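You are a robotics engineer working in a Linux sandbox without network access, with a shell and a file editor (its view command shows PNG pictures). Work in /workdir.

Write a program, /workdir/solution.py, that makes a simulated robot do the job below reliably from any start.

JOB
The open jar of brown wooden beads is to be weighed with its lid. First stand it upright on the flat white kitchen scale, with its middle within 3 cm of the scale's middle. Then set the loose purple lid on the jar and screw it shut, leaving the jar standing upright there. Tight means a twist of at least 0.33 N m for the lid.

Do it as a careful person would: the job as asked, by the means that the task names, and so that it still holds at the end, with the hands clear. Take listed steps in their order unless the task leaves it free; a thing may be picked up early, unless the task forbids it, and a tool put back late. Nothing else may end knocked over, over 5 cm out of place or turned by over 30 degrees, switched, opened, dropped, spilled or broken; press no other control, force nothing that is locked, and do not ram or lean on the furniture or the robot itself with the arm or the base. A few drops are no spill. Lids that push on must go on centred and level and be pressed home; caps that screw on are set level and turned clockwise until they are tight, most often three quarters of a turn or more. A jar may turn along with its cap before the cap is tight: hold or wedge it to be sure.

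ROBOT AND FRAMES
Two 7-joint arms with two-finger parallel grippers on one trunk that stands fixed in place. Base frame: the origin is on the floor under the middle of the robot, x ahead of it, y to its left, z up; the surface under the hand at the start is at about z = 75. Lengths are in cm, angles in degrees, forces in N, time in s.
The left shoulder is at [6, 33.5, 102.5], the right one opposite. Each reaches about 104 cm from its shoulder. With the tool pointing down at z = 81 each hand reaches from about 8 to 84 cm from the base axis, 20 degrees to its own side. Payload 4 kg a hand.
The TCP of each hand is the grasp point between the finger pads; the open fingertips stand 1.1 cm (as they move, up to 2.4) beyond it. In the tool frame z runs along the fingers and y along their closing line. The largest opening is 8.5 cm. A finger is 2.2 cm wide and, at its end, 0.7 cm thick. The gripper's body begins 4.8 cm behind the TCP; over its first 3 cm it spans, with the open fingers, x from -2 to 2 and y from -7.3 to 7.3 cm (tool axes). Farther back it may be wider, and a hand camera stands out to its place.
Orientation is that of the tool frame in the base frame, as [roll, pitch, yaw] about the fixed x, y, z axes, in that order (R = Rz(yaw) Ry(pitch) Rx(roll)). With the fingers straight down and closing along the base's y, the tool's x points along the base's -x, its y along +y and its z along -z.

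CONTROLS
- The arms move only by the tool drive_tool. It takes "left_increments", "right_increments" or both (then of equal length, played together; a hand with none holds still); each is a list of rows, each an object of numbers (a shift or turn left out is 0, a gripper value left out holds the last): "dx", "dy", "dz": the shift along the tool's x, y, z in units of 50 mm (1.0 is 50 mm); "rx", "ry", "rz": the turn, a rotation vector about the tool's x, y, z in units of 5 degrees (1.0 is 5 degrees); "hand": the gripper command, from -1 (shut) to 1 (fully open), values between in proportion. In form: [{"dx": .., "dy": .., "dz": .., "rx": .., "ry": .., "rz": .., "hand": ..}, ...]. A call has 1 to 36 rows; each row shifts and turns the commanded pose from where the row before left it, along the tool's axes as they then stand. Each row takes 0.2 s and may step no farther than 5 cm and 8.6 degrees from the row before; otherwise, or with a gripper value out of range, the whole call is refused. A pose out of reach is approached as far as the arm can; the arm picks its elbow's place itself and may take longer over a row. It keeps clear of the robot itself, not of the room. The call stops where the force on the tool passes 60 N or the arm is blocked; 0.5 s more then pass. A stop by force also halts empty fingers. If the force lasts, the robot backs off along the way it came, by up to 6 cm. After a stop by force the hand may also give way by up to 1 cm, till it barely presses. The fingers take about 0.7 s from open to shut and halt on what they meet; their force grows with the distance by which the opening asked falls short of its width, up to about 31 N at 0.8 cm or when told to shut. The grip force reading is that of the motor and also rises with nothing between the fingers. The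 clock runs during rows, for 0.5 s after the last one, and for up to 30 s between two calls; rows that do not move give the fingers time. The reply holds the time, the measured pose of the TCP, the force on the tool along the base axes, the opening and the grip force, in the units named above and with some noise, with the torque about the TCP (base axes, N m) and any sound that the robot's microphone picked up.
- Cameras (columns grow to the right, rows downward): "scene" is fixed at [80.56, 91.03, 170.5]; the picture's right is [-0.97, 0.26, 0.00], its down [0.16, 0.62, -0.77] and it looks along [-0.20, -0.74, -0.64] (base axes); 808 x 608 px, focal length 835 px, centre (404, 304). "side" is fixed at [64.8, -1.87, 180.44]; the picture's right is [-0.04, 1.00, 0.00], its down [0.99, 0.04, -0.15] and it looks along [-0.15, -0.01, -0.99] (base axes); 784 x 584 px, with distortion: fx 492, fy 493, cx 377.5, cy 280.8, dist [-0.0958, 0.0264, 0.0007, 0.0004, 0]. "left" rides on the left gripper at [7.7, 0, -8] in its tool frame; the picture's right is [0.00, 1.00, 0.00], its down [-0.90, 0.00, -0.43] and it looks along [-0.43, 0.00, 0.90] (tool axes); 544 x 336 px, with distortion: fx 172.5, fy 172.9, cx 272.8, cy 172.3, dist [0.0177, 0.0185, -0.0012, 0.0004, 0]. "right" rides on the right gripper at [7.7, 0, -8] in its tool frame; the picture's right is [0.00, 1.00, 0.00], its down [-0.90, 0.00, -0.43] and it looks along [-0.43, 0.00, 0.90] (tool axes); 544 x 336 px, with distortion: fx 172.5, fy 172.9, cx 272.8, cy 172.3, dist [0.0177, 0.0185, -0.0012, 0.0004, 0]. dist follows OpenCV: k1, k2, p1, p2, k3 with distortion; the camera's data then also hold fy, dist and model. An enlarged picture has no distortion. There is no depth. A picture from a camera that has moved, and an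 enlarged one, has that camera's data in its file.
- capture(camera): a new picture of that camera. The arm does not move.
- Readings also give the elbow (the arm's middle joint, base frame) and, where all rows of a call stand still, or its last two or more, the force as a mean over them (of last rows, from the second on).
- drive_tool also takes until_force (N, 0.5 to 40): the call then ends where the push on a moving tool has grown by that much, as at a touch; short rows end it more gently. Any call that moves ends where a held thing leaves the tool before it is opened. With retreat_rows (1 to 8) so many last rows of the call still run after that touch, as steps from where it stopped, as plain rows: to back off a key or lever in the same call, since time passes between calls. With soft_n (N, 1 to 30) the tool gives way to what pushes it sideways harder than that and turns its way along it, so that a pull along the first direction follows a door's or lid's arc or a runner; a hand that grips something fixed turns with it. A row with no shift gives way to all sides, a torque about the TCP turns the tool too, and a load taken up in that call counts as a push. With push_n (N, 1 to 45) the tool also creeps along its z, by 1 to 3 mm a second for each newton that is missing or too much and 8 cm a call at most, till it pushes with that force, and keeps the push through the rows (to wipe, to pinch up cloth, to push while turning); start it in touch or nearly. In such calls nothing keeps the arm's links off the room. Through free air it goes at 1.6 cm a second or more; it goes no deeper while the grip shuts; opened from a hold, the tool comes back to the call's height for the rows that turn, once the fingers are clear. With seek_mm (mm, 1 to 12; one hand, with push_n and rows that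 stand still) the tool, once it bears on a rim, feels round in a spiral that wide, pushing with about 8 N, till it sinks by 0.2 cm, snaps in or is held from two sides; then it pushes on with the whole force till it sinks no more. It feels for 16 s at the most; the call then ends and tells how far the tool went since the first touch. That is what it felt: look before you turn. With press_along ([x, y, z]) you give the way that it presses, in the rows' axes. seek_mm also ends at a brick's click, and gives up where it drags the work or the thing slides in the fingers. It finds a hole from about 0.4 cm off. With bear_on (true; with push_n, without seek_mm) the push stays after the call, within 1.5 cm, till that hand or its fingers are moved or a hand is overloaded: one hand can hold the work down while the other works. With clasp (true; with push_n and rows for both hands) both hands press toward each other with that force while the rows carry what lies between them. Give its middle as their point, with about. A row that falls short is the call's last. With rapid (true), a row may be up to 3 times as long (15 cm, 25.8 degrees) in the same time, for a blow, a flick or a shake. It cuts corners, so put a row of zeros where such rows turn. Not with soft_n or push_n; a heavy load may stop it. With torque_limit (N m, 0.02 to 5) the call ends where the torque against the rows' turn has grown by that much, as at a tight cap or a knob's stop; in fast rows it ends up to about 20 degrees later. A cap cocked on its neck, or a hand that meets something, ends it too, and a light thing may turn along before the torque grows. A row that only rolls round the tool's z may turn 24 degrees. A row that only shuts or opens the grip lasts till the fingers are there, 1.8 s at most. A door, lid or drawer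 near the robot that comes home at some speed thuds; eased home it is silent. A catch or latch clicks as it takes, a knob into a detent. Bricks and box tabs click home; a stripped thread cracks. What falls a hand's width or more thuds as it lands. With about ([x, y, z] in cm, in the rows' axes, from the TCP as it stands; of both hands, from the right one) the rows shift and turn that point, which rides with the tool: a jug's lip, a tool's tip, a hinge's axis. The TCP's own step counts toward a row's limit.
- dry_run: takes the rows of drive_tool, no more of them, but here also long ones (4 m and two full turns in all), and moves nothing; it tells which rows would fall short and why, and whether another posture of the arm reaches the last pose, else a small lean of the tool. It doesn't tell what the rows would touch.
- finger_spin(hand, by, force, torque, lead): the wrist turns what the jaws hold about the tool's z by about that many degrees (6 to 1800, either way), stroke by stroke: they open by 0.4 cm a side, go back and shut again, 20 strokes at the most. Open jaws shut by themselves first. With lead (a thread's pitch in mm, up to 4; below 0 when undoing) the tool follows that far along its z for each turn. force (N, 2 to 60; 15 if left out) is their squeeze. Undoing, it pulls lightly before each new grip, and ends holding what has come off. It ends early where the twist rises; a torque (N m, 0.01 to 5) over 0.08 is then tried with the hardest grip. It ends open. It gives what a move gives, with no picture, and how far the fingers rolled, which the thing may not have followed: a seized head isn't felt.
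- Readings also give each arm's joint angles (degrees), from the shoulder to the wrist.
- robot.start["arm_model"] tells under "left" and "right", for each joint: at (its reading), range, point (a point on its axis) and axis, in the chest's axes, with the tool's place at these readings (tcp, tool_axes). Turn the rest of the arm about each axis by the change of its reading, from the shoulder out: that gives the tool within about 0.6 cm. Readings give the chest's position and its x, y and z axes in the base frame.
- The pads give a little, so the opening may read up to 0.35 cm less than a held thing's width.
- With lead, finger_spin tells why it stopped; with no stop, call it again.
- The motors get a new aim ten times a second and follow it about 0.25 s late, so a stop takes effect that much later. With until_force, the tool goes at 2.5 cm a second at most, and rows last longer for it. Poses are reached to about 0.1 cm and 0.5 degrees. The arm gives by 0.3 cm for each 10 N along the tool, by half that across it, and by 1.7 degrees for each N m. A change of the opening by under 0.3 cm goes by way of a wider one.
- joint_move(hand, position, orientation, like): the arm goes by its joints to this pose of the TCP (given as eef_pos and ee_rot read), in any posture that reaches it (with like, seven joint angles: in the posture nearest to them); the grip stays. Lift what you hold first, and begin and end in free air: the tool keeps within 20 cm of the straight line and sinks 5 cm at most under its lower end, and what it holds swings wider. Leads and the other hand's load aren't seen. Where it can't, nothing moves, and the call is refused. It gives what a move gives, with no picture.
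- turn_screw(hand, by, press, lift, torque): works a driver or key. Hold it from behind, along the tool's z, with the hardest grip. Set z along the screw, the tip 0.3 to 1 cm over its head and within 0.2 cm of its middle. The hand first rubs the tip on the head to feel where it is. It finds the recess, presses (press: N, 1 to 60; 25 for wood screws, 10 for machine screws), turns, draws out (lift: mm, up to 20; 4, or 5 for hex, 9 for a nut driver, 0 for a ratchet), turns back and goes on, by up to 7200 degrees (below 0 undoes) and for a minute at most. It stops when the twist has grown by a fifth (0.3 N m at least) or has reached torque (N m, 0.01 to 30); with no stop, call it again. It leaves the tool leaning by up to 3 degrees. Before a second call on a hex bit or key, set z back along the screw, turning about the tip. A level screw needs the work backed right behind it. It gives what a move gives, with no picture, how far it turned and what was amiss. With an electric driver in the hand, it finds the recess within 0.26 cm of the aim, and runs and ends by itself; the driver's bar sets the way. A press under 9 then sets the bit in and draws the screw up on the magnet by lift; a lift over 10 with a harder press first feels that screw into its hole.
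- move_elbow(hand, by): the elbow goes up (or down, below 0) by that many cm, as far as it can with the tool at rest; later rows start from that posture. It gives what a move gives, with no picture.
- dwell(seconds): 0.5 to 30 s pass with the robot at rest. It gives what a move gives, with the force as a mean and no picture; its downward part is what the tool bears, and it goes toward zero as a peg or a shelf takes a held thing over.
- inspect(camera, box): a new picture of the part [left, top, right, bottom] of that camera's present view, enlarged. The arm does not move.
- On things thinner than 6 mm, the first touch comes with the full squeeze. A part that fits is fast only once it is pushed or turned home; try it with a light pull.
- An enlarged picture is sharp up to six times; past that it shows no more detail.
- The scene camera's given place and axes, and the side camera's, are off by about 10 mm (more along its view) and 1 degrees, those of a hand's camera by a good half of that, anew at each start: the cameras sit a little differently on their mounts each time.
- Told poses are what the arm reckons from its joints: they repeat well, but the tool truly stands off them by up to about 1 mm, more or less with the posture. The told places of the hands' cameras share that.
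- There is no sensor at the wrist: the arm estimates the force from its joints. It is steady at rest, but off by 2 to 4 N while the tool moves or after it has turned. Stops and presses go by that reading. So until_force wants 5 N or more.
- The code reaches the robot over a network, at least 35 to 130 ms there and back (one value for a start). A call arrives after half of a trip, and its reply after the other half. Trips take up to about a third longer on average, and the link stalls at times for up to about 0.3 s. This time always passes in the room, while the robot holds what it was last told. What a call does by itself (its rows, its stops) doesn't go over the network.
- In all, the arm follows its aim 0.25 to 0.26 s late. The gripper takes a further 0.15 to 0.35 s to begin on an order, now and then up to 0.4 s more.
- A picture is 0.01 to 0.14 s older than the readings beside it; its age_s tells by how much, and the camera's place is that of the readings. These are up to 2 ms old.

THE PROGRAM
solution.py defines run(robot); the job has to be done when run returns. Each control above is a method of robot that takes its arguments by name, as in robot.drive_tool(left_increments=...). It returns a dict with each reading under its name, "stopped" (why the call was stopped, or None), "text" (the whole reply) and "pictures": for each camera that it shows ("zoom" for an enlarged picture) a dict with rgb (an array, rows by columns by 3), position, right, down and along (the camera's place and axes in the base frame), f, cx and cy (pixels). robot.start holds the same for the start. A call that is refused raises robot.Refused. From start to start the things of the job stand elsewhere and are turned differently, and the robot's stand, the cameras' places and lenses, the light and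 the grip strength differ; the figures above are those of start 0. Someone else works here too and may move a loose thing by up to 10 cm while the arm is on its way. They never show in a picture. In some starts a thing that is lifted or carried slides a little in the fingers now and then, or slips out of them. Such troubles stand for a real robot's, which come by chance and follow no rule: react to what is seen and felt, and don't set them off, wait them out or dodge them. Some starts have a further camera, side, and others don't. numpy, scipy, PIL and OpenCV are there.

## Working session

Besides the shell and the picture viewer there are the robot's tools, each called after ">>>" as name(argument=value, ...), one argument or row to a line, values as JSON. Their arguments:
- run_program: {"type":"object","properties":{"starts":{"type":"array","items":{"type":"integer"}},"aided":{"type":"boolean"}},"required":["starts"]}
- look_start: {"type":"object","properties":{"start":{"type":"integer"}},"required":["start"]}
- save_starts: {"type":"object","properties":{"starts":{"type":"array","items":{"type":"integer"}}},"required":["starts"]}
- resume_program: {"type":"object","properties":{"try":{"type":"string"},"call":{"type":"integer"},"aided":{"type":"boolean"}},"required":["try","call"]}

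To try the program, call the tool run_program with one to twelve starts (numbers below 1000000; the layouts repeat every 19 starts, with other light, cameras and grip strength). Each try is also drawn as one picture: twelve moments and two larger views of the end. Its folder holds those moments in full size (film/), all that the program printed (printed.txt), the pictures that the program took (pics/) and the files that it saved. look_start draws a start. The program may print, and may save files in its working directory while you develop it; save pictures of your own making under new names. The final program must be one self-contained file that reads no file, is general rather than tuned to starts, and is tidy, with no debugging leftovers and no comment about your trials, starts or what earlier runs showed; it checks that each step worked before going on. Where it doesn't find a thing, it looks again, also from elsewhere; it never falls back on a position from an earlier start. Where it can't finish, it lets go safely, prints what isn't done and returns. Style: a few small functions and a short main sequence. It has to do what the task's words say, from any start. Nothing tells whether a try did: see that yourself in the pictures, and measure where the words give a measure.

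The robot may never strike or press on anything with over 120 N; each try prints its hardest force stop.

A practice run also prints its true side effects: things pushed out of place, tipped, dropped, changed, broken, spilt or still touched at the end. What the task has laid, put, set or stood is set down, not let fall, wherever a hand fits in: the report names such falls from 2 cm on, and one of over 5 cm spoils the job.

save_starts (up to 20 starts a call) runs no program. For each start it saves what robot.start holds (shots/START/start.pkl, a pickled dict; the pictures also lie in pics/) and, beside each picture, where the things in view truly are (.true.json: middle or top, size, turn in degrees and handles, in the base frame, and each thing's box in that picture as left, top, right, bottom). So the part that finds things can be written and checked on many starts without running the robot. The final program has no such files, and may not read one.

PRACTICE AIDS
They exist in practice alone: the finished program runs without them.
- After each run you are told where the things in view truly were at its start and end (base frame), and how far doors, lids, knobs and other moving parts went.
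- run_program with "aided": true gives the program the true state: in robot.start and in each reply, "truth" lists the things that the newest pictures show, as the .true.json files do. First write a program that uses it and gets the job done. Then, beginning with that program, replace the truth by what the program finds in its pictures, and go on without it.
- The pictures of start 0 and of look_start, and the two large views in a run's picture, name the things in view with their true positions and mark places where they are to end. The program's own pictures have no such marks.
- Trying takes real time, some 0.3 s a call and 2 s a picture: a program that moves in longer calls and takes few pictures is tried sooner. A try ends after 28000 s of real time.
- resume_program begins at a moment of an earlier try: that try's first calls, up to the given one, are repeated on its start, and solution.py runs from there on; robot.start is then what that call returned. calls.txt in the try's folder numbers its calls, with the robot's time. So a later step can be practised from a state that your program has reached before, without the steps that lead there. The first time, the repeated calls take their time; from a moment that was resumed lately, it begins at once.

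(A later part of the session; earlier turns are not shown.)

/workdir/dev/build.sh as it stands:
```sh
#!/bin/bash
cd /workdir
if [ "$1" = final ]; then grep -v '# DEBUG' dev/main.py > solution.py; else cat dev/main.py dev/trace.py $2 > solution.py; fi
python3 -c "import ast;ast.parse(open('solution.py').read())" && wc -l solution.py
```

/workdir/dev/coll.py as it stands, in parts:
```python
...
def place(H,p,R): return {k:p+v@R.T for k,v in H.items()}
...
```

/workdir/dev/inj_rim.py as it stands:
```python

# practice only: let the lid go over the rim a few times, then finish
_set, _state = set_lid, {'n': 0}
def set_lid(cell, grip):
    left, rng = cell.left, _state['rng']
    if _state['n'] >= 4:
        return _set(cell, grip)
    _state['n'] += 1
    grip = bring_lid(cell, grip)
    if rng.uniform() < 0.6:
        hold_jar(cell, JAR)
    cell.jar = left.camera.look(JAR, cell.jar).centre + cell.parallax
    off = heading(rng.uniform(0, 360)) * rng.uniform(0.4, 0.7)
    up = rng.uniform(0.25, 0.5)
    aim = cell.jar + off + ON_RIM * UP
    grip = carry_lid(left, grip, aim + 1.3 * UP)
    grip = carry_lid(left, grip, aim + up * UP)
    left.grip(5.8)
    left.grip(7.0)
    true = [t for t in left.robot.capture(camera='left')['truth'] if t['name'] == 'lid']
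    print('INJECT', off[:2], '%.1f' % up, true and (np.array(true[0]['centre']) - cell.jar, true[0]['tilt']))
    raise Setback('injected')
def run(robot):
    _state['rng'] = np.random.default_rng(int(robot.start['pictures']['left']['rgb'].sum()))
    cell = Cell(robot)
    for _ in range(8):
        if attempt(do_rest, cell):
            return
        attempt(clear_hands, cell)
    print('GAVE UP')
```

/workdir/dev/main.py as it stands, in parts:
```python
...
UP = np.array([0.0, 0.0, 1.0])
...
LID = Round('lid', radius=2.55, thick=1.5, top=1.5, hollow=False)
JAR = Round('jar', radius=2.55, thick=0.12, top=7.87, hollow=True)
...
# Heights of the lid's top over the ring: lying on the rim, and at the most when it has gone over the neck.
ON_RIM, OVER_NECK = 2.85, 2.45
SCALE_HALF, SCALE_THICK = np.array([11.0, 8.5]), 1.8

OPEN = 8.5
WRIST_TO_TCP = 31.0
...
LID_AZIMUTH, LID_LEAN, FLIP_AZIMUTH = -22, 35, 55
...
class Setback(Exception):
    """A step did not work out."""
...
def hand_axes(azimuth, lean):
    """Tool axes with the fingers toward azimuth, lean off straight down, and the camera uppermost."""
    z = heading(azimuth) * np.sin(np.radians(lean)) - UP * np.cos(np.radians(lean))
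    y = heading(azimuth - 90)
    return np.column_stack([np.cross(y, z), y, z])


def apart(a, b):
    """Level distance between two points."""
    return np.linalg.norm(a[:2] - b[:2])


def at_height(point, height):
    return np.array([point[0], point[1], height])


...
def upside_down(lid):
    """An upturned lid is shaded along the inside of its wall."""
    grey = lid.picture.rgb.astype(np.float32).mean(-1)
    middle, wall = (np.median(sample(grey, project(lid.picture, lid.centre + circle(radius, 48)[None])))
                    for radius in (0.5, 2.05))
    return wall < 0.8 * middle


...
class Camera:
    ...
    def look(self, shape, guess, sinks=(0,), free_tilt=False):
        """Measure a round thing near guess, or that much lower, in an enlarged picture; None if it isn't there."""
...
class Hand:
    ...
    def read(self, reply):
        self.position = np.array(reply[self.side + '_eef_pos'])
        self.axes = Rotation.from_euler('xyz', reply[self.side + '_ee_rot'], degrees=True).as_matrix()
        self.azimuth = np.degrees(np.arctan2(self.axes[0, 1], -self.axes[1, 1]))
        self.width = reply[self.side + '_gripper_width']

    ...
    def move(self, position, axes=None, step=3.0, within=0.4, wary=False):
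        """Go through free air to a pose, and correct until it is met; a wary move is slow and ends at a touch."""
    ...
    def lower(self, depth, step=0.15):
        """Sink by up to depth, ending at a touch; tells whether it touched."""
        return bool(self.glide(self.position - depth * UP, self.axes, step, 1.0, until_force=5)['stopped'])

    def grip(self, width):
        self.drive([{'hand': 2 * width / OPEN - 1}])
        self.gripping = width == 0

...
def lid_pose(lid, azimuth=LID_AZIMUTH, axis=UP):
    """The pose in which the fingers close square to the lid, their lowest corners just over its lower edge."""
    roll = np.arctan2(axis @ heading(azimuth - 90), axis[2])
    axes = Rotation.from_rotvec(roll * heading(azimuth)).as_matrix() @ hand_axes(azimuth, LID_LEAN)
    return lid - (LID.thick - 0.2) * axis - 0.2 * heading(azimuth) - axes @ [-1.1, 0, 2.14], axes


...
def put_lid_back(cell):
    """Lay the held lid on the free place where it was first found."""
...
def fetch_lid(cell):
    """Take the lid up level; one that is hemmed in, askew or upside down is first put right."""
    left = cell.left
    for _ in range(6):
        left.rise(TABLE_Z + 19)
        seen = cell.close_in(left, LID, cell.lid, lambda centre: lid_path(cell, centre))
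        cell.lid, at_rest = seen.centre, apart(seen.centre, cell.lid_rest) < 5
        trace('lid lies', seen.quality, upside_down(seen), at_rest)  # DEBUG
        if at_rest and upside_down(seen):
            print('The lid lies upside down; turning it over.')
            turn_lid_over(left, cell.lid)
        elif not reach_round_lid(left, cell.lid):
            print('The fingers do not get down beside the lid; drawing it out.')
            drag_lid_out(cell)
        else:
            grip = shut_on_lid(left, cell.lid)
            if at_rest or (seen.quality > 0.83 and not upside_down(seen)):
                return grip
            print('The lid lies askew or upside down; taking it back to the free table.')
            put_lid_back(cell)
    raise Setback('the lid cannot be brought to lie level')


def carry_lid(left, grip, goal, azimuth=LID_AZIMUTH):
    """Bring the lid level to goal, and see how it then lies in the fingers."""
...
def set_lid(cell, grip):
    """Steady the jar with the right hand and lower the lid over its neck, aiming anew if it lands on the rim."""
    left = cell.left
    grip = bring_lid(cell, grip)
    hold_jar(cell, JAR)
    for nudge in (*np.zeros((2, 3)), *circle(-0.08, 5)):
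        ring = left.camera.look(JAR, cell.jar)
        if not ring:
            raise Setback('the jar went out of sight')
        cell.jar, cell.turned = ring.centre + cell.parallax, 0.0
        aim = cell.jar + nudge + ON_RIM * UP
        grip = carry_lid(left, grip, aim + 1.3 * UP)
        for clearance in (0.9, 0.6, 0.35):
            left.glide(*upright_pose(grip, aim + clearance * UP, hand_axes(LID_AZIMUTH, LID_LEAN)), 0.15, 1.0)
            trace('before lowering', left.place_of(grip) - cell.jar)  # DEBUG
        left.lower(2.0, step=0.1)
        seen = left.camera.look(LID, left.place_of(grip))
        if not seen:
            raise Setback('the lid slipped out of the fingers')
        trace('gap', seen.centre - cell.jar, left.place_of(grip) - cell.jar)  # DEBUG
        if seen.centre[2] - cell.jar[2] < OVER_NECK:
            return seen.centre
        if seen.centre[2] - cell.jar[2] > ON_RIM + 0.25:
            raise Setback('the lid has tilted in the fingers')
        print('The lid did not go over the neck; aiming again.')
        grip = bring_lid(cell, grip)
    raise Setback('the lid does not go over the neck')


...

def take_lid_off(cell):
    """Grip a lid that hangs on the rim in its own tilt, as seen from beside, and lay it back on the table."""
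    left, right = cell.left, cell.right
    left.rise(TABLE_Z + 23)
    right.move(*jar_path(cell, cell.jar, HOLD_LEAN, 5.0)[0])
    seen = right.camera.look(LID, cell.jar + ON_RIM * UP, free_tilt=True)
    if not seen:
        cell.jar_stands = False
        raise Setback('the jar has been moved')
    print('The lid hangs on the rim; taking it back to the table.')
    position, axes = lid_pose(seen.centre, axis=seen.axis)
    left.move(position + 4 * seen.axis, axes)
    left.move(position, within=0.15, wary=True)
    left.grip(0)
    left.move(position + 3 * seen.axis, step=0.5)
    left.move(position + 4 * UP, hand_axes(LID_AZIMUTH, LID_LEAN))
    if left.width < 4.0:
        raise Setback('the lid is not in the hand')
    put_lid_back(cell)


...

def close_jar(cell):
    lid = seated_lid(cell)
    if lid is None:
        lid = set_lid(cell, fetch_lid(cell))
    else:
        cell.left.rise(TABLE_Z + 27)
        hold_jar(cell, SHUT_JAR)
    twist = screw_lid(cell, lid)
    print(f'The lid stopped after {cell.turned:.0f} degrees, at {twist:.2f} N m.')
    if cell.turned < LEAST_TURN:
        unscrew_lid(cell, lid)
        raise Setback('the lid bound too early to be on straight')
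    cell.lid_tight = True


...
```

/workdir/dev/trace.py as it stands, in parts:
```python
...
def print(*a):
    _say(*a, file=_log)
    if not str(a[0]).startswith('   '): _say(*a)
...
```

>>> run_program(
  starts=[54,56,57,58],
  aided=true,
)

```text
start 54: the program ran to its end; ended at 238 s after 223 calls; force stops 0; side effects: bead jar tipped; picture: runs/026_start54/film.png
truly, at the start (base frame, cm): bead jar middle [53.6, -18.3, 79.6], turned -87.0 degrees; kitchen scale middle [78.0, 16.0, 75.9], turned -86.0 degrees; right bead box latch middle [62.2, -38.4, 75.6], turned to 70.0 degrees (shut 0.0, open 70.0); left bead box latch middle [66.4, -29.2, 75.6], turned to 70.0 degrees (shut 0.0, open 70.0); bead box lid middle [70.7, -36.7, 76.1], turned to 184.0 degrees (shut 0.0, open 184.0); lid middle [53.0, 10.0, 75.7], turned -90.0 degrees; index card middle [68.0, -5.0, 75.1], turned -85.0 degrees; winder crank middle [55.3, 34.5, 80.2], turned to 0.0 degrees (shut 0.0, open 360.0); kitchen scale tare button middle [69.8, 9.9, 76.9], slid to -0.0 (shut 0.0, open 0.2); winder spool middle [65.4, 34.5, 80.7], turned to 0.0 degrees (shut 0.0, open 360.0)
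truly, at the end (base frame, cm): bead jar middle [81.5, 31.3, 78.0], turned 61.0 degrees; kitchen scale middle [78.0, 16.0, 75.9], turned -86.0 degrees; kitchen scale tare button middle [69.8, 9.9, 76.9], slid to -0.0 (shut 0.0, open 0.2); lid middle [78.9, 16.5, 79.3], turned -21.0 degrees; index card middle [68.0, -5.0, 75.1], turned -85.0 degrees; rubber stamp middle [83.0, -8.0, 78.9], turned -82.0 degrees; glue pot switch middle [94.4, 0.0, 77.0], turned to 12.0 degrees (shut 12.0, open -12.0); winder crank middle [55.3, 34.5, 80.2], turned to 0.0 degrees (shut 0.0, open 360.0); glue pot middle [101.0, 0.0, 77.8], turned -90.0 degrees; winder spool middle [65.4, 34.5, 80.7], turned to 0.0 degrees (shut 0.0, open 360.0); left bead box latch middle [66.4, -29.2, 75.6], turned to 70.0 degrees (shut 0.0, open 70.0); desk lamp middle [102.6, 29.0, 97.8], turned -78.0 degrees; ink pad middle [105.0, -21.0, 75.8], turned -90.0 degrees
truly, parts that move: right bead box latch turns from 0 (shut) to 70 (open) degrees: 70 at the start, 70 to 70 on the way, 70 at the end; left bead box latch turns from 0 (shut) to 70 (open) degrees: 70 at the start, 70 to 70 on the way, 70 at the end; bead box lid turns from 0 (shut) to 184 (open) degrees: 184 at the start, 184 to 184 on the way, 184 at the end; winder crank turns from 0 (shut) to 360 (open) degrees: 0 at the start, 0 to 0 on the way, 0 at the end; kitchen scale tare button slides from 0 (shut) to 2 (open) mm: -0 at the start, -0 to -0 on the way, -0 at the end; winder spool turns from 0 (shut) to 360 (open) degrees: 0 at the start, 0 to 0 on the way, 0 at the end; glue pot switch turns from 12 (shut) to -12 (open) degrees: 12 at the start, 12 to 12 on the way, 12 at the end; desk lamp switch slides from 0 (shut) to 2 (open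) mm: -0 at the start, -0 to -0 on the way, -0 at the end
The jar stands 0.3 cm from the middle of the scale.
INJECT [-0.02 -0.45] 0.4 (array([-0.24, -0.58,  1.75]), 23)
Setback: injected.
The lid hangs on the rim; taking it back to the table.
Setback: the lid is not in the hand.
Setback: the jar has been moved.
Setback: the jar is nowhere to be seen.
Setback: the jar is nowhere to be seen.
Setback: the jar is nowhere to be seen.
Setback: the jar is nowhere to be seen.
Setback: the jar is nowhere to be seen.
GAVE UP

start 56: the program ran to its end; ended at 341 s after 367 calls; force stops 0; side effects: none; picture: runs/026_start56/film.png
truly, at the start (base frame, cm): bead jar middle [56.9, -3.9, 79.6], turned -31.0 degrees; kitchen scale middle [83.0, 11.0, 75.9], turned -86.0 degrees; winder crank middle [60.3, 29.5, 80.2], turned to 0.0 degrees (shut 0.0, open 360.0); left bead box latch middle [71.4, -34.2, 75.6], turned to 70.0 degrees (shut 0.0, open 70.0); right bead box latch middle [67.2, -43.4, 75.6], turned to 70.0 degrees (shut 0.0, open 70.0); index card middle [73.0, -10.0, 75.1], turned -85.0 degrees; lid middle [58.0, 5.0, 75.7], turned -90.0 degrees; winder spool middle [70.4, 29.5, 80.7], turned to 0.0 degrees (shut 0.0, open 360.0); bead box lid middle [75.7, -41.7, 76.1], turned to 184.0 degrees (shut 0.0, open 184.0)
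truly, at the end (base frame, cm): bead jar middle [83.1, 10.9, 81.4], turned -31.0 degrees; kitchen scale middle [83.0, 11.0, 75.9], turned -86.0 degrees; index card middle [73.0, -10.0, 75.1], turned -85.0 degrees; lid middle [81.5, 21.5, 76.7], turned 104.0 degrees; kitchen scale tare button middle [74.8, 4.9, 76.9], slid to -0.0 (shut 0.0, open 0.2); winder spool middle [70.4, 29.5, 80.7], turned to 0.0 degrees (shut 0.0, open 360.0); rubber stamp middle [88.0, -13.0, 78.9], turned -82.0 degrees; winder crank middle [60.3, 29.5, 80.2], turned to 0.0 degrees (shut 0.0, open 360.0); glue pot switch middle [99.4, -5.0, 77.0], turned to 12.0 degrees (shut 12.0, open -12.0); desk lamp middle [107.6, 24.0, 97.8], turned -78.0 degrees; left bead box latch middle [71.4, -34.2, 75.6], turned to 70.0 degrees (shut 0.0, open 70.0); glue pot middle [106.0, -5.0, 77.8], turned -90.0 degrees; bead box lid middle [75.7, -41.7, 76.1], turned to 184.0 degrees (shut 0.0, open 184.0); ink pad middle [110.0, -26.0, 75.8], turned -90.0 degrees; right bead box latch middle [67.2, -43.4, 75.6], turned to 70.0 degrees (shut 0.0, open 70.0)
truly, parts that move: winder crank turns from 0 (shut) to 360 (open) degrees: 0 at the start, 0 to 0 on the way, 0 at the end; left bead box latch turns from 0 (shut) to 70 (open) degrees: 70 at the start, 70 to 70 on the way, 70 at the end; right bead box latch turns from 0 (shut) to 70 (open) degrees: 70 at the start, 70 to 70 on the way, 70 at the end; winder spool turns from 0 (shut) to 360 (open) degrees: 0 at the start, 0 to 0 on the way, 0 at the end; bead box lid turns from 0 (shut) to 184 (open) degrees: 184 at the start, 184 to 184 on the way, 184 at the end; kitchen scale tare button slides from 0 (shut) to 2 (open) mm: -0 at the start, -0 to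 -0 on the way, -0 at the end; glue pot switch turns from 12 (shut) to -12 (open) degrees: 12 at the start, 12 to 12 on the way, 12 at the end; desk lamp switch slides from 0 (shut) to 2 (open) mm: -0 at the start, -0 to -0 on the way, -0 at the end
The jar stands 0.3 cm from the middle of the scale.
INJECT [-0.13  0.52] 0.4 (array([-1.56, 10.56, -7.68]), 156)
Setback: injected.
The lid is not where it was; looking again.
Setback: the lid is nowhere to be seen.
The lid is not where it was; looking again.
Setback: the lid is nowhere to be seen.
The lid is not where it was; looking again.
Setback: the lid is nowhere to be seen.
The lid is not where it was; looking again.
Setback: the lid is nowhere to be seen.
The lid is not where it was; looking again.
Setback: the lid is nowhere to be seen.
The lid is not where it was; looking again.
The fingers do not get down beside the lid; drawing it out.
Setback: the left hand did not get to its place: stopped in row 3 (left hand): the force on the tool changed by as much as was asked; the commanded pose now lies on the row's line, as far along as the tool got.
The fingers do not get down beside the lid; drawing it out.
Setback: the left hand did not get to its place: stopped in row 3 (left hand): the force on the tool changed by as much as was asked; the commanded pose now lies on the row's line, as far along as the tool got.
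GAVE UP

start 57: the program ran to its end; ended at 618 s after 464 calls; force stops 0; side effects: none; picture: runs/026_start57/film.png
truly, at the start (base frame, cm): bead jar middle [42.9, -4.8, 79.6], turned 62.0 degrees; kitchen scale middle [83.0, 6.0, 75.9], turned -86.0 degrees; winder crank middle [60.3, 24.5, 80.2], turned to 0.0 degrees (shut 0.0, open 360.0); lid middle [58.0, 0.0, 75.7], turned -90.0 degrees; winder spool middle [70.4, 24.5, 80.7], turned to 0.0 degrees (shut 0.0, open 360.0); index card middle [73.0, -15.0, 75.1], turned -85.0 degrees
truly, at the end (base frame, cm): bead jar middle [84.0, 5.7, 81.4], turned 39.0 degrees; kitchen scale middle [83.0, 6.0, 75.9], turned -86.0 degrees; index card middle [73.0, -15.0, 75.1], turned -85.0 degrees; kitchen scale tare button middle [74.8, -0.1, 76.9], slid to -0.0 (shut 0.0, open 0.2); lid middle [81.5, 2.5, 79.3], turned -37.0 degrees; rubber stamp middle [88.0, -18.0, 78.9], turned -82.0 degrees; glue pot switch middle [99.4, -10.0, 77.0], turned to 12.0 degrees (shut 12.0, open -12.0); left bead box latch middle [71.4, -39.2, 75.6], turned to 70.0 degrees (shut 0.0, open 70.0); glue pot middle [106.0, -10.0, 77.8], turned -90.0 degrees; winder crank middle [60.3, 24.5, 80.2], turned to 0.0 degrees (shut 0.0, open 360.0); winder spool middle [70.4, 24.5, 80.7], turned to 0.0 degrees (shut 0.0, open 360.0); bead box lid middle [75.7, -46.7, 76.1], turned to 184.0 degrees (shut 0.0, open 184.0); ink pad middle [110.0, -31.0, 75.8], turned -90.0 degrees; right bead box latch middle [67.2, -48.4, 75.6], turned to 70.0 degrees (shut 0.0, open 70.0); elastic cord hank middle [95.2, -47.1, 75.5], turned -90.0 degrees
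truly, parts that move: winder crank turns from 0 (shut) to 360 (open) degrees: 0 at the start, 0 to 0 on the way, 0 at the end; winder spool turns from 0 (shut) to 360 (open) degrees: 0 at the start, 0 to 0 on the way, 0 at the end; kitchen scale tare button slides from 0 (shut) to 2 (open) mm: -0 at the start, -0 to -0 on the way, -0 at the end; left bead box latch turns from 0 (shut) to 70 (open) degrees: 70 at the start, 70 to 70 on the way, 70 at the end; right bead box latch turns from 0 (shut) to 70 (open) degrees: 70 at the start, 70 to 70 on the way, 70 at the end; glue pot switch turns from 12 (shut) to -12 (open) degrees: 12 at the start, 12 to 12 on the way, 12 at the end; bead box lid turns from 0 (shut) to 184 (open) degrees: 184 at the start, 184 to 184 on the way, 184 at the end; desk lamp switch slides from 0 (shut) to 2 (open) mm: -0 at the start, -0 to -0 on the way, -0 at the end
The jar stands 0.2 cm from the middle of the scale.
INJECT [0.13 0.46] 0.4 (array([ 3.95,  7.2 , -7.07]), 180)
Setback: injected.
The lid is not where it was; looking again.
The lid lies askew or upside down; taking it back to the free table.
Setback: the left hand did not get to its place: stopped in row 4 (left hand): the held thing left the tool; the commanded pose is now the measured one.
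The lid lies upside down; turning it over.
INJECT [-0.28  0.46] 0.3 (array([-4.51,  6.7 , -6.99]), 180)
Setback: injected.
The lid is not where it was; looking again.
The fingers do not get down beside the lid; drawing it out.
The lid lies askew or upside down; taking it back to the free table.
The lid lies upside down; turning it over.
INJECT [-0.62 -0.16] 0.5 (array([-2.16, -0.96,  0.73]), 59)
Setback: injected.
The lid is not where it was; looking again.
Setback: the lid is nowhere to be seen.
The lid is not where it was; looking again.
Setback: the lid is nowhere to be seen.
The lid is not where it was; looking again.
Setback: the lid is nowhere to be seen.
The lid is not where it was; looking again.
Setback: the lid is nowhere to be seen.
GAVE UP

start 58: the program ran to its end; ended at 391 s after 418 calls; force stops 0; side effects: none; picture: runs/026_start58/film.png
truly, at the start (base frame, cm): bead jar middle [60.5, -21.2, 79.6], turned -60.0 degrees; kitchen scale middle [83.0, 16.0, 75.9], turned -86.0 degrees; left bead box latch middle [71.4, -29.2, 75.6], turned to 70.0 degrees (shut 0.0, open 70.0); right bead box latch middle [67.2, -38.4, 75.6], turned to 70.0 degrees (shut 0.0, open 70.0); lid middle [58.0, 10.0, 75.7], turned -90.0 degrees; bead box lid middle [75.7, -36.7, 76.1], turned to 184.0 degrees (shut 0.0, open 184.0); index card middle [73.0, -5.0, 75.1], turned -85.0 degrees; winder crank middle [60.3, 34.5, 80.2], turned to 0.0 degrees (shut 0.0, open 360.0)
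truly, at the end (base frame, cm): bead jar middle [83.6, 15.6, 81.4], turned -63.0 degrees; kitchen scale middle [83.0, 16.0, 75.9], turned -86.0 degrees; kitchen scale tare button middle [74.8, 9.9, 76.9], slid to -0.0 (shut 0.0, open 0.2); index card middle [73.0, -5.0, 75.1], turned -85.0 degrees; rubber stamp middle [88.0, -8.0, 78.9], turned -82.0 degrees; glue pot switch middle [99.4, 0.0, 77.0], turned to 12.0 degrees (shut 12.0, open -12.0); lid middle [81.3, 26.2, 76.8], turned 172.0 degrees; glue pot middle [106.0, 0.0, 77.8], turned -90.0 degrees; winder crank middle [60.3, 34.5, 80.2], turned to 0.0 degrees (shut 0.0, open 360.0); winder spool middle [70.4, 34.5, 80.7], turned to 0.0 degrees (shut 0.0, open 360.0); left bead box latch middle [71.4, -29.2, 75.6], turned to 70.0 degrees (shut 0.0, open 70.0); ink pad middle [110.0, -21.0, 75.8], turned -90.0 degrees; desk lamp middle [107.6, 29.0, 97.8], turned -78.0 degrees; bead box lid middle [75.7, -36.7, 76.1], turned to 184.0 degrees (shut 0.0, open 184.0)
truly, parts that move: left bead box latch turns from 0 (shut) to 70 (open) degrees: 70 at the start, 70 to 70 on the way, 70 at the end; right bead box latch turns from 0 (shut) to 70 (open) degrees: 70 at the start, 70 to 70 on the way, 70 at the end; bead box lid turns from 0 (shut) to 184 (open) degrees: 184 at the start, 184 to 184 on the way, 184 at the end; winder crank turns from 0 (shut) to 360 (open) degrees: 0 at the start, 0 to 0 on the way, 0 at the end; winder spool turns from 0 (shut) to 360 (open) degrees: 0 at the start, 0 to 0 on the way, 0 at the end; kitchen scale tare button slides from 0 (shut) to 2 (open) mm: -0 at the start, -0 to -0 on the way, -0 at the end; glue pot switch turns from 12 (shut) to -12 (open) degrees: 12 at the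 start, 12 to 12 on the way, 12 at the end; desk lamp switch slides from 0 (shut) to 2 (open) mm: -0 at the start, -0 to -0 on the way, -0 at the end
The jar stands 0.3 cm from the middle of the scale.
INJECT [-0.03  0.42] 0.3 (array([-0.1 ,  0.55,  1.57]), 24)
Setback: injected.
The lid hangs on the rim; taking it back to the table.
INJECT [-0.14  0.59] 0.5 (array([-2.44, 10.55, -7.9 ]), 155)
Setback: injected.
The lid is not where it was; looking again.
Setback: the lid is nowhere to be seen.
The lid is not where it was; looking again.
Setback: the lid is nowhere to be seen.
The lid is not where it was; looking again.
Setback: the lid is nowhere to be seen.
The lid is not where it was; looking again.
Setback: the lid is nowhere to be seen.
The lid is not where it was; looking again.
Setback: the lid is nowhere to be seen.
The lid is not where it was; looking again.
Setback: the lid is nowhere to be seen.
GAVE UP
```

```bash
cd /workdir; grep -B5 -A10 'hangs on the rim' runs/026_start54/trace.txt | cut -c1-230;  grep -B5 -A8 'hangs on the rim' runs/026_start58/trace.txt | cut -c1-200; ls runs/026_start54/film
```

```text
    look49 left jar guess [78.04 16.18 84.55] ->  TRUE [78.   16.1  84.67] tilt 0
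    look50 left lid guess [78.04 16.18 87.4 ] -> [78.08 15.81 87.16] q0.66 tilt 0.0 TRUE [77.8 15.6 85.9] tilt 23
      t140 l [77.52 16.39 98.06] az -21.6 lean 35.2 w 7.04 0.1 F [-2.3, 0.3, 0.3] q [-7, 44, -33, 72, 29, 36, -8]  
      t141 r [72.68  4.73 93.83] az 65.1 lean 80.0 w 8.49 0.1 F [-0.4, 1.6, 1.3] q [21, 60, 18, 85, 58, -72, -40]  
    look51 right lid guess [78.04 16.18 87.4 ] -> [78.27 16.61 86.44] q0.82 tilt 11.4 TRUE [77.8 15.6 85.9] tilt 23
The lid hangs on the rim; taking it back to the table.
      t142 l [77.62 15.87 91.41] az -22.1 lean 36.6 w 7.04 0.1 F [-1.5, 1.2, 0.1] q [6, 45, -17, 79, 40, 26, -20]  
      t145 l [77.63 16.62 87.53] az -22.1 lean 36.6 w 7.08 0.3 F [0.2, -2.0, -0.2] q [7, 47, -13, 81, 41, 20, -23]  
      t146 l [77.58 16.61 87.48] az -22.3 lean 36.4 w 1.52 37.4 F [-0.3, 0.3, -0.3] q [7, 47, -13, 81, 42, 20, -23]  
      t148 l [77.61 16.15 90.4 ] az -22.2 lean 36.4 w 1.52 37.3 F [-0.2, -0.9, -1.0] q [6, 45, -16, 79, 40, 24, -20]  
      t150 l [77.72 16.59 91.6 ] az -22.0 lean 35.0 w 1.52 37.2 F [0.3, -0.3, 0.3] q [-6, 48, -30, 76, 31, 28, -10]  
Setback: the lid is not in the hand.
      t151 l [77.64 16.59 91.52] az -22.0 lean 35.1 w 6.99 0.1 F [1.4, -0.2, 0.9] q [-6, 48, -30, 76, 31, 28, -10]  heard: thud
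      t153 l [77.68 16.59 96.01] az -22.0 lean 35.1 w 6.99 0.0 F [0.1, -0.7, 1.1] q [-7, 45, -33, 73, 29, 34, -8]  
      t154 l [77.68 16.59 96.01] az -22.0 lean 35.0 w 6.99 0.0 F [0.2, -0.9, 0.5] q [-7, 45, -33, 73, 29, 34, -8]  
      t155 l [77.49 16.38 91.48] az -22.0 lean 35.0 w 6.99 0.0 F [0.1, -0.2, -0.7] q [-5, 47, -29, 77, 30, 27, -10]  
    look48 left jar guess [83.7  15.55 84.73] ->  TRUE [83.6  15.5  84.67] tilt 0
    look49 left lid guess [83.7  15.55 87.58] -> [83.87 15.87 87.47] q0.66 tilt 0.0 TRUE [83.6 16.1 86.1] tilt 24
      t144 l [83.18 15.82 97.94] az -22.0 lean 34.5 w 7.0 0.1 F [0.1, -0.7, -1.8] q [0, 50, -24, 55, 17, 44, 3]  
      t146 r [78.38  4.07 93.89] az 64.9 lean 80.0 w 8.53 0.0 F [2.3, -1.6, -0.6] q [13, 64, 8, 71, 68, -63, -46]  
    look50 right lid guess [83.7  15.55 87.58] -> [83.92 16.8  86.88] q1.00 tilt 23.8 TRUE [83.6 16.1 86.1] tilt 24
The lid hangs on the rim; taking it back to the table.
      t147 l [83.81 18.91 91.55] az -22.2 lean 41.1 w 7.0 0.0 F [-0.4, -0.3, -1.2] q [-15, 63, -40, 51, 4, 45, 16]  
      t150 l [83.74 17.37 87.84] az -22.2 lean 41.1 w 6.97 0.0 F [-0.4, -1.1, 1.2] q [-14, 65, -39, 54, 4, 40, 16]  
      t152 l [83.75 17.26 87.9 ] az -22.2 lean 41.1 w 5.13 22.7 F [0.0, -0.7, 1.2] q [-14, 65, -39, 54, 4, 41, 16]  
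      t154 l [83.92 18.63 90.58] az -22.2 lean 41.1 w 5.13 22.5 F [0.6, -1.4, 0.0] q [-15, 63, -40, 51, 4, 44, 16]  
      t155 l [83.74 17.24 91.95] az -21.9 lean 35.3 w 5.13 22.7 F [1.5, -0.7, 1.0] q [-1, 53, -22, 60, 16, 34, 4]  
      t157 l [83.71 17.3  93.36] az -21.8 lean 35.2 w 5.13 22.8 F [-1.6, 0.2, -0.5] q [-2, 52, -24, 59, 18, 36, 3]  
      t168 l [57.92 10.61 93.53] az -21.8 lean 35.2 w 5.13 22.9 F [1.3, 1.1, -0.8] q [20, 24, -5, 112, 20, 10, -21]  
      t174 l [57.91 10.57 79.48] az -21.8 lean 35.2 w 5.13 22.3 F [-0.4, -0.2, 1.6] q [31, 41, 10, 119, 17, -15, -21]  
00_0s.png
01_28s.png
02_45s.png
03_62s.png
04_80s.png
05_100s.png
06_124s.png
07_148s.png
08_167s.png
09_190s.png
10_222s.png
11_238s.png
```

```bash
cd /workdir; python3 - <<'EOF'
s=open('dev/main.py').read()
a=s.index('def take_lid_off(cell):'); b=s.index('def close_jar(cell):')
s=s[:a]+'''def take_lid_off(cell, seen):
    """Lay a lid that missed the neck back on the table; unless it looks round, it tips to the side that overhangs."""
    left, centre, axis = cell.left, seen.centre, UP
    if seen.quality < ROUND:
        overhang = at_height(centre - cell.jar, 0) / apart(centre, cell.jar)
        axis = UP * np.cos(np.radians(HANG_TILT)) + overhang * np.sin(np.radians(HANG_TILT))
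        centre = cell.jar + OVER_NECK * axis
    position, axes = lid_pose(centre, axis=axis)
    left.move(position + 3 * axis, axes)
    left.move(position, within=0.15, wary=True)
    left.grip(0)
    if left.width < 4.7:
        raise Setback('the lid is not in the hand')
    left.move(position + 3 * axis, step=0.5)
    left.move(position + 4 * UP, hand_axes(LID_AZIMUTH, LID_LEAN))
    put_lid_back(cell)


def seated_lid(cell):
    """The lid's centre if it sits over the neck already; else None, with the jar open in its place."""
    left, on_rim = cell.left, cell.jar + ON_RIM * UP
    left.grip(7.0)
    left.move(*lid_pose(on_rim + 3 * UP))
    ring = left.camera.look(JAR, cell.jar)
    if ring and np.linalg.norm(ring.centre - cell.jar) < 1.0:
        return None
    lid = left.camera.look(LID, on_rim)
    if not lid:
        cell.jar_stands = False
        raise Setback('the jar has been moved')
    if lid.quality >= ROUND and lid.centre[2] - cell.jar[2] < OVER_NECK:
        cell.jar = at_height(lid.centre, cell.jar[2])
        return lid.centre
    print('The lid hangs on the rim; taking it back to the table.')
    take_lid_off(cell, lid)
    return None


'''+s[b:]
s=s.replace("seen.quality > 0.83 and not upside_down(seen)","seen.quality >= ROUND and not upside_down(seen)")
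s=s.replace("ON_RIM, OVER_NECK = 2.85, 2.45\n","ON_RIM, OVER_NECK = 2.85, 2.45\n# A level lid's outline fits at least this well; one that hangs on the rim tilts by that much.\nROUND, HANG_TILT = 0.84, 24\n")
open('dev/main.py','w').write(s)
s=open('dev/inj_rim.py').read()
s=s.replace("    grip = carry_lid(left, grip, aim + up * UP)\n","    left.lower(2.0, step=0.1)\n").replace("rng.uniform(0.4, 0.7)","rng.uniform(0.15, 0.55)").replace(">= 4",">= 3")
open('dev/inj_rim.py','w').write(s)
EOF
dev/build.sh debug dev/inj_rim.py
```

```text
917 solution.py
```

>>> run_program(
  starts=[54,56,57,58],
  aided=true,
)

```text
start 54: the program ran to its end; ended at 268 s after 211 calls; force stops 0; side effects: none; picture: runs/027_start54/film.png
truly, at the start (base frame, cm): bead jar middle [53.6, -18.3, 79.6], turned -87.0 degrees; kitchen scale middle [78.0, 16.0, 75.9], turned -86.0 degrees; right bead box latch middle [62.2, -38.4, 75.6], turned to 70.0 degrees (shut 0.0, open 70.0); left bead box latch middle [66.4, -29.2, 75.6], turned to 70.0 degrees (shut 0.0, open 70.0); bead box lid middle [70.7, -36.7, 76.1], turned to 184.0 degrees (shut 0.0, open 184.0); lid middle [53.0, 10.0, 75.7], turned -90.0 degrees; index card middle [68.0, -5.0, 75.1], turned -85.0 degrees; winder crank middle [55.3, 34.5, 80.2], turned to 0.0 degrees (shut 0.0, open 360.0); kitchen scale tare button middle [69.8, 9.9, 76.9], slid to -0.0 (shut 0.0, open 0.2); winder spool middle [65.4, 34.5, 80.7], turned to 0.0 degrees (shut 0.0, open 360.0)
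truly, at the end (base frame, cm): bead jar middle [78.1, 16.3, 81.4], turned -86.0 degrees; kitchen scale middle [78.0, 16.0, 75.9], turned -86.0 degrees; index card middle [68.0, -5.0, 75.1], turned -85.0 degrees; kitchen scale tare button middle [69.8, 9.9, 76.9], slid to -0.0 (shut 0.0, open 0.2); lid middle [78.1, 16.3, 85.7], turned 5.0 degrees; rubber stamp middle [83.0, -8.0, 78.9], turned -82.0 degrees; winder crank middle [55.3, 34.5, 80.2], turned to 0.0 degrees (shut 0.0, open 360.0); winder spool middle [65.4, 34.5, 80.7], turned to 0.0 degrees (shut 0.0, open 360.0); glue pot switch middle [94.4, 0.0, 77.0], turned to 12.0 degrees (shut 12.0, open -12.0); left bead box latch middle [66.4, -29.2, 75.6], turned to 70.0 degrees (shut 0.0, open 70.0); glue pot middle [101.0, 0.0, 77.8], turned -90.0 degrees; bead box lid middle [70.7, -36.7, 76.1], turned to 184.0 degrees (shut 0.0, open 184.0); right bead box latch middle [62.2, -38.4, 75.6], turned to 70.0 degrees (shut 0.0, open 70.0); ink pad middle [105.0, -21.0, 75.8], turned -90.0 degrees; elastic cord hank middle [90.2, -37.1, 75.5], turned -90.0 degrees
truly, parts that move: right bead box latch turns from 0 (shut) to 70 (open) degrees: 70 at the start, 70 to 70 on the way, 70 at the end; left bead box latch turns from 0 (shut) to 70 (open) degrees: 70 at the start, 70 to 70 on the way, 70 at the end; bead box lid turns from 0 (shut) to 184 (open) degrees: 184 at the start, 184 to 184 on the way, 184 at the end; winder crank turns from 0 (shut) to 360 (open) degrees: 0 at the start, 0 to 0 on the way, 0 at the end; kitchen scale tare button slides from 0 (shut) to 2 (open) mm: -0 at the start, -0 to -0 on the way, -0 at the end; winder spool turns from 0 (shut) to 360 (open) degrees: 0 at the start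, 0 to 0 on the way, 0 at the end; glue pot switch turns from 12 (shut) to -12 (open) degrees: 12 at the start, 12 to 12 on the way, 12 at the end; desk lamp switch slides from 0 (shut) to 2 (open) mm: -0 at the start, -0 to -0 on the way, -0 at the end
The jar stands 0.2 cm from the middle of the scale.
INJECT [-0.01 -0.22] 0.4 (array([-0.12, -0.01,  1.39]), 0)
Setback: injected.
The lid stopped after 274 degrees, at 0.82 N m.
Done: the shut jar stands 0.1 cm from the middle of the scale.

start 56: the program ran to its end; ended at 616 s after 375 calls; force stops 0; side effects: none; picture: runs/027_start56/film.png
truly, at the start (base frame, cm): bead jar middle [56.9, -3.9, 79.6], turned -31.0 degrees; kitchen scale middle [83.0, 11.0, 75.9], turned -86.0 degrees; winder crank middle [60.3, 29.5, 80.2], turned to 0.0 degrees (shut 0.0, open 360.0); left bead box latch middle [71.4, -34.2, 75.6], turned to 70.0 degrees (shut 0.0, open 70.0); right bead box latch middle [67.2, -43.4, 75.6], turned to 70.0 degrees (shut 0.0, open 70.0); index card middle [73.0, -10.0, 75.1], turned -85.0 degrees; lid middle [58.0, 5.0, 75.7], turned -90.0 degrees; winder spool middle [70.4, 29.5, 80.7], turned to 0.0 degrees (shut 0.0, open 360.0); bead box lid middle [75.7, -41.7, 76.1], turned to 184.0 degrees (shut 0.0, open 184.0)
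truly, at the end (base frame, cm): bead jar middle [83.1, 11.2, 81.4], turned -30.0 degrees; kitchen scale middle [83.0, 11.0, 75.9], turned -86.0 degrees; index card middle [73.0, -10.0, 75.1], turned -85.0 degrees; kitchen scale tare button middle [74.8, 4.9, 76.9], slid to -0.0 (shut 0.0, open 0.2); lid middle [83.1, 11.2, 85.7], turned -167.0 degrees; rubber stamp middle [88.0, -13.0, 78.9], turned -82.0 degrees; winder spool middle [70.4, 29.5, 80.7], turned to 0.0 degrees (shut 0.0, open 360.0); winder crank middle [60.3, 29.5, 80.2], turned to 0.0 degrees (shut 0.0, open 360.0); glue pot switch middle [99.4, -5.0, 77.0], turned to 12.0 degrees (shut 12.0, open -12.0); left bead box latch middle [71.4, -34.2, 75.6], turned to 70.0 degrees (shut 0.0, open 70.0); glue pot middle [106.0, -5.0, 77.8], turned -90.0 degrees; bead box lid middle [75.7, -41.7, 76.1], turned to 184.0 degrees (shut 0.0, open 184.0); ink pad middle [110.0, -26.0, 75.8], turned -90.0 degrees; right bead box latch middle [67.2, -43.4, 75.6], turned to 70.0 degrees (shut 0.0, open 70.0)
truly, parts that move: winder crank turns from 0 (shut) to 360 (open) degrees: 0 at the start, 0 to 0 on the way, 0 at the end; left bead box latch turns from 0 (shut) to 70 (open) degrees: 70 at the start, 70 to 70 on the way, 70 at the end; right bead box latch turns from 0 (shut) to 70 (open) degrees: 70 at the start, 70 to 70 on the way, 70 at the end; winder spool turns from 0 (shut) to 360 (open) degrees: 0 at the start, 0 to 0 on the way, 0 at the end; bead box lid turns from 0 (shut) to 184 (open) degrees: 184 at the start, 184 to 184 on the way, 184 at the end; kitchen scale tare button slides from 0 (shut) to 2 (open) mm: -0 at the start, -0 to -0 on the way, -0 at the end; glue pot switch turns from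 12 (shut) to -12 (open) degrees: 12 at the start, 12 to 12 on the way, 12 at the end; desk lamp switch slides from 0 (shut) to 2 (open) mm: -0 at the start, -0 to -0 on the way, -0 at the end
The jar stands 0.3 cm from the middle of the scale.
INJECT [-0.08  0.32] 0.4 (array([0.  , 0.55, 1.92]), 23)
Setback: injected.
The lid hangs on the rim; taking it back to the table.
INJECT [-0.13  0.53] 0.4 (array([-1.99,  7.16, -6.89]), 180)
Setback: injected.
The lid is not where it was; looking again.
The fingers do not get down beside the lid; drawing it out.
The lid lies askew or upside down; taking it back to the free table.
The lid lies upside down; turning it over.
INJECT [-0.32  0.19] 0.3 (array([-0.31,  0.24,  1.85]), 22)
Setback: injected.
The lid hangs on the rim; taking it back to the table.
The lid stopped after 268 degrees, at 0.70 N m.
Done: the shut jar stands 0.2 cm from the middle of the scale.

start 57: the program ran to its end; ended at 567 s after 356 calls; force stops 0; side effects: none; picture: runs/027_start57/film.png
truly, at the start (base frame, cm): bead jar middle [42.9, -4.8, 79.6], turned 62.0 degrees; kitchen scale middle [83.0, 6.0, 75.9], turned -86.0 degrees; winder crank middle [60.3, 24.5, 80.2], turned to 0.0 degrees (shut 0.0, open 360.0); lid middle [58.0, 0.0, 75.7], turned -90.0 degrees; winder spool middle [70.4, 24.5, 80.7], turned to 0.0 degrees (shut 0.0, open 360.0); index card middle [73.0, -15.0, 75.1], turned -85.0 degrees
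truly, at the end (base frame, cm): bead jar middle [84.1, 5.7, 81.4], turned 39.0 degrees; kitchen scale middle [83.0, 6.0, 75.9], turned -86.0 degrees; index card middle [73.0, -15.0, 75.1], turned -85.0 degrees; kitchen scale tare button middle [74.8, -0.1, 76.9], slid to -0.0 (shut 0.0, open 0.2); lid middle [84.1, 5.7, 85.7], turned 93.0 degrees; rubber stamp middle [88.0, -18.0, 78.9], turned -82.0 degrees; winder spool middle [70.4, 24.5, 80.7], turned to 0.0 degrees (shut 0.0, open 360.0); winder crank middle [60.3, 24.5, 80.2], turned to 0.0 degrees (shut 0.0, open 360.0); glue pot switch middle [99.4, -10.0, 77.0], turned to 12.0 degrees (shut 12.0, open -12.0); left bead box latch middle [71.4, -39.2, 75.6], turned to 70.0 degrees (shut 0.0, open 70.0); glue pot middle [106.0, -10.0, 77.8], turned -90.0 degrees; bead box lid middle [75.7, -46.7, 76.1], turned to 184.0 degrees (shut 0.0, open 184.0); ink pad middle [110.0, -31.0, 75.8], turned -90.0 degrees; right bead box latch middle [67.2, -48.4, 75.6], turned to 70.0 degrees (shut 0.0, open 70.0); elastic cord hank middle [95.2, -47.1, 75.5], turned -90.0 degrees
truly, parts that move: winder crank turns from 0 (shut) to 360 (open) degrees: 0 at the start, 0 to 0 on the way, 0 at the end; winder spool turns from 0 (shut) to 360 (open) degrees: 0 at the start, 0 to 0 on the way, 0 at the end; kitchen scale tare button slides from 0 (shut) to 2 (open) mm: -0 at the start, -0 to -0 on the way, -0 at the end; left bead box latch turns from 0 (shut) to 70 (open) degrees: 70 at the start, 70 to 70 on the way, 70 at the end; right bead box latch turns from 0 (shut) to 70 (open) degrees: 70 at the start, 70 to 70 on the way, 70 at the end; glue pot switch turns from 12 (shut) to -12 (open) degrees: 12 at the start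, 12 to 12 on the way, 12 at the end; bead box lid turns from 0 (shut) to 184 (open) degrees: 184 at the start, 184 to 184 on the way, 184 at the end; desk lamp switch slides from 0 (shut) to 2 (open) mm: -0 at the start, -0 to -0 on the way, -0 at the end
The jar stands 0.4 cm from the middle of the scale.
INJECT [0.07 0.24] 0.4 (array([0.1 , 0.28, 1.67]), 21)
Setback: injected.
The lid hangs on the rim; taking it back to the table.
Setback: the left hand did not get to its place: stopped in row 5 (left hand): the held thing left the tool; the commanded pose is now the measured one.
Setback: the left hand did not get to its place: stopped in row 8 (left hand): the held thing left the tool; the commanded pose is now the measured one.
INJECT [-0.18  0.29] 0.3 (array([-0.52,  0.35,  1.71]), 25)
Setback: injected.
The lid hangs on the rim; taking it back to the table.
Setback: the left hand did not get to its place: stopped in row 10 (left hand): the held thing left the tool; the commanded pose is now the measured one.
The lid is not where it was; looking again.
The lid lies askew or upside down; taking it back to the free table.
The lid lies upside down; turning it over.
The lid stopped after 278 degrees, at 1.00 N m.
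Done: the shut jar stands 1.1 cm from the middle of the scale.

start 58: the program ran to its end; ended at 583 s after 538 calls; force stops 0; side effects: none; picture: runs/027_start58/film.png
truly, at the start (base frame, cm): bead jar middle [60.5, -21.2, 79.6], turned -60.0 degrees; kitchen scale middle [83.0, 16.0, 75.9], turned -86.0 degrees; left bead box latch middle [71.4, -29.2, 75.6], turned to 70.0 degrees (shut 0.0, open 70.0); right bead box latch middle [67.2, -38.4, 75.6], turned to 70.0 degrees (shut 0.0, open 70.0); lid middle [58.0, 10.0, 75.7], turned -90.0 degrees; bead box lid middle [75.7, -36.7, 76.1], turned to 184.0 degrees (shut 0.0, open 184.0); index card middle [73.0, -5.0, 75.1], turned -85.0 degrees; winder crank middle [60.3, 34.5, 80.2], turned to 0.0 degrees (shut 0.0, open 360.0)
truly, at the end (base frame, cm): bead jar middle [83.7, 15.6, 81.4], turned -61.0 degrees; kitchen scale middle [83.0, 16.0, 75.9], turned -86.0 degrees; lid middle [83.7, 15.6, 86.0], turned -91.0 degrees; kitchen scale tare button middle [74.8, 9.9, 76.9], slid to -0.0 (shut 0.0, open 0.2); index card middle [73.0, -5.0, 75.1], turned -85.0 degrees; rubber stamp middle [88.0, -8.0, 78.9], turned -82.0 degrees; glue pot switch middle [99.4, 0.0, 77.0], turned to 12.0 degrees (shut 12.0, open -12.0); winder spool middle [70.4, 34.5, 80.7], turned to 0.0 degrees (shut 0.0, open 360.0); glue pot middle [106.0, 0.0, 77.8], turned -90.0 degrees; desk lamp middle [107.6, 29.0, 97.8], turned -78.0 degrees; winder crank middle [60.3, 34.5, 80.2], turned to 0.0 degrees (shut 0.0, open 360.0); left bead box latch middle [71.4, -29.2, 75.6], turned to 70.0 degrees (shut 0.0, open 70.0); desk lamp switch middle [115.6, 25.9, 77.2], slid to -0.0 (shut 0.0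, open 0.2); ink pad middle [110.0, -21.0, 75.8], turned -90.0 degrees; bead box lid middle [75.7, -36.7, 76.1], turned to 184.0 degrees (shut 0.0, open 184.0)
truly, parts that move: left bead box latch turns from 0 (shut) to 70 (open) degrees: 70 at the start, 70 to 70 on the way, 70 at the end; right bead box latch turns from 0 (shut) to 70 (open) degrees: 70 at the start, 70 to 70 on the way, 70 at the end; bead box lid turns from 0 (shut) to 184 (open) degrees: 184 at the start, 184 to 184 on the way, 184 at the end; winder crank turns from 0 (shut) to 360 (open) degrees: 0 at the start, 0 to 0 on the way, 0 at the end; winder spool turns from 0 (shut) to 360 (open) degrees: 0 at the start, 0 to 0 on the way, 0 at the end; kitchen scale tare button slides from 0 (shut) to 2 (open) mm: -0 at the start, -0 to -0 on the way, -0 at the end; glue pot switch turns from 12 (shut) to -12 (open) degrees: 12 at the start, 12 to 12 on the way, 12 at the end; desk lamp switch slides from 0 (shut) to 2 (open) mm: -0 at the start, -0 to -0 on the way, -0 at the end
The jar stands 0.3 cm from the middle of the scale.
INJECT [-0.01  0.18] 0.3 (array([-0.07, -0.02,  1.34]), 0)
Setback: injected.
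The shut jar is not where it was; looking again.
The shut jar is not where it was; looking again.
The shut jar is not where it was; looking again.
The shut jar is not where it was; looking again.
Setback: the shut jar could not be approached.
The shut jar is not where it was; looking again.
The shut jar is not where it was; looking again.
The shut jar is not where it was; looking again.
The shut jar is not where it was; looking again.
Setback: the shut jar could not be approached.
The shut jar is not where it was; looking again.
The shut jar is not where it was; looking again.
The shut jar is not where it was; looking again.
The shut jar is not where it was; looking again.
Setback: the shut jar could not be approached.
The shut jar is not where it was; looking again.
The shut jar is not where it was; looking again.
The shut jar is not where it was; looking again.
The shut jar is not where it was; looking again.
Setback: the shut jar could not be approached.
The shut jar is not where it was; looking again.
The shut jar is not where it was; looking again.
The shut jar is not where it was; looking again.
Setback: the jar is not in the hand.
The shut jar is not where it was; looking again.
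The shut jar is not where it was; looking again.
The shut jar is not where it was; looking again.
The shut jar is not where it was; looking again.
Setback: the shut jar could not be approached.
The shut jar is not where it was; looking again.
The shut jar is not where it was; looking again.
The shut jar is not where it was; looking again.
The shut jar is not where it was; looking again.
Setback: the shut jar could not be approached.
GAVE UP
```

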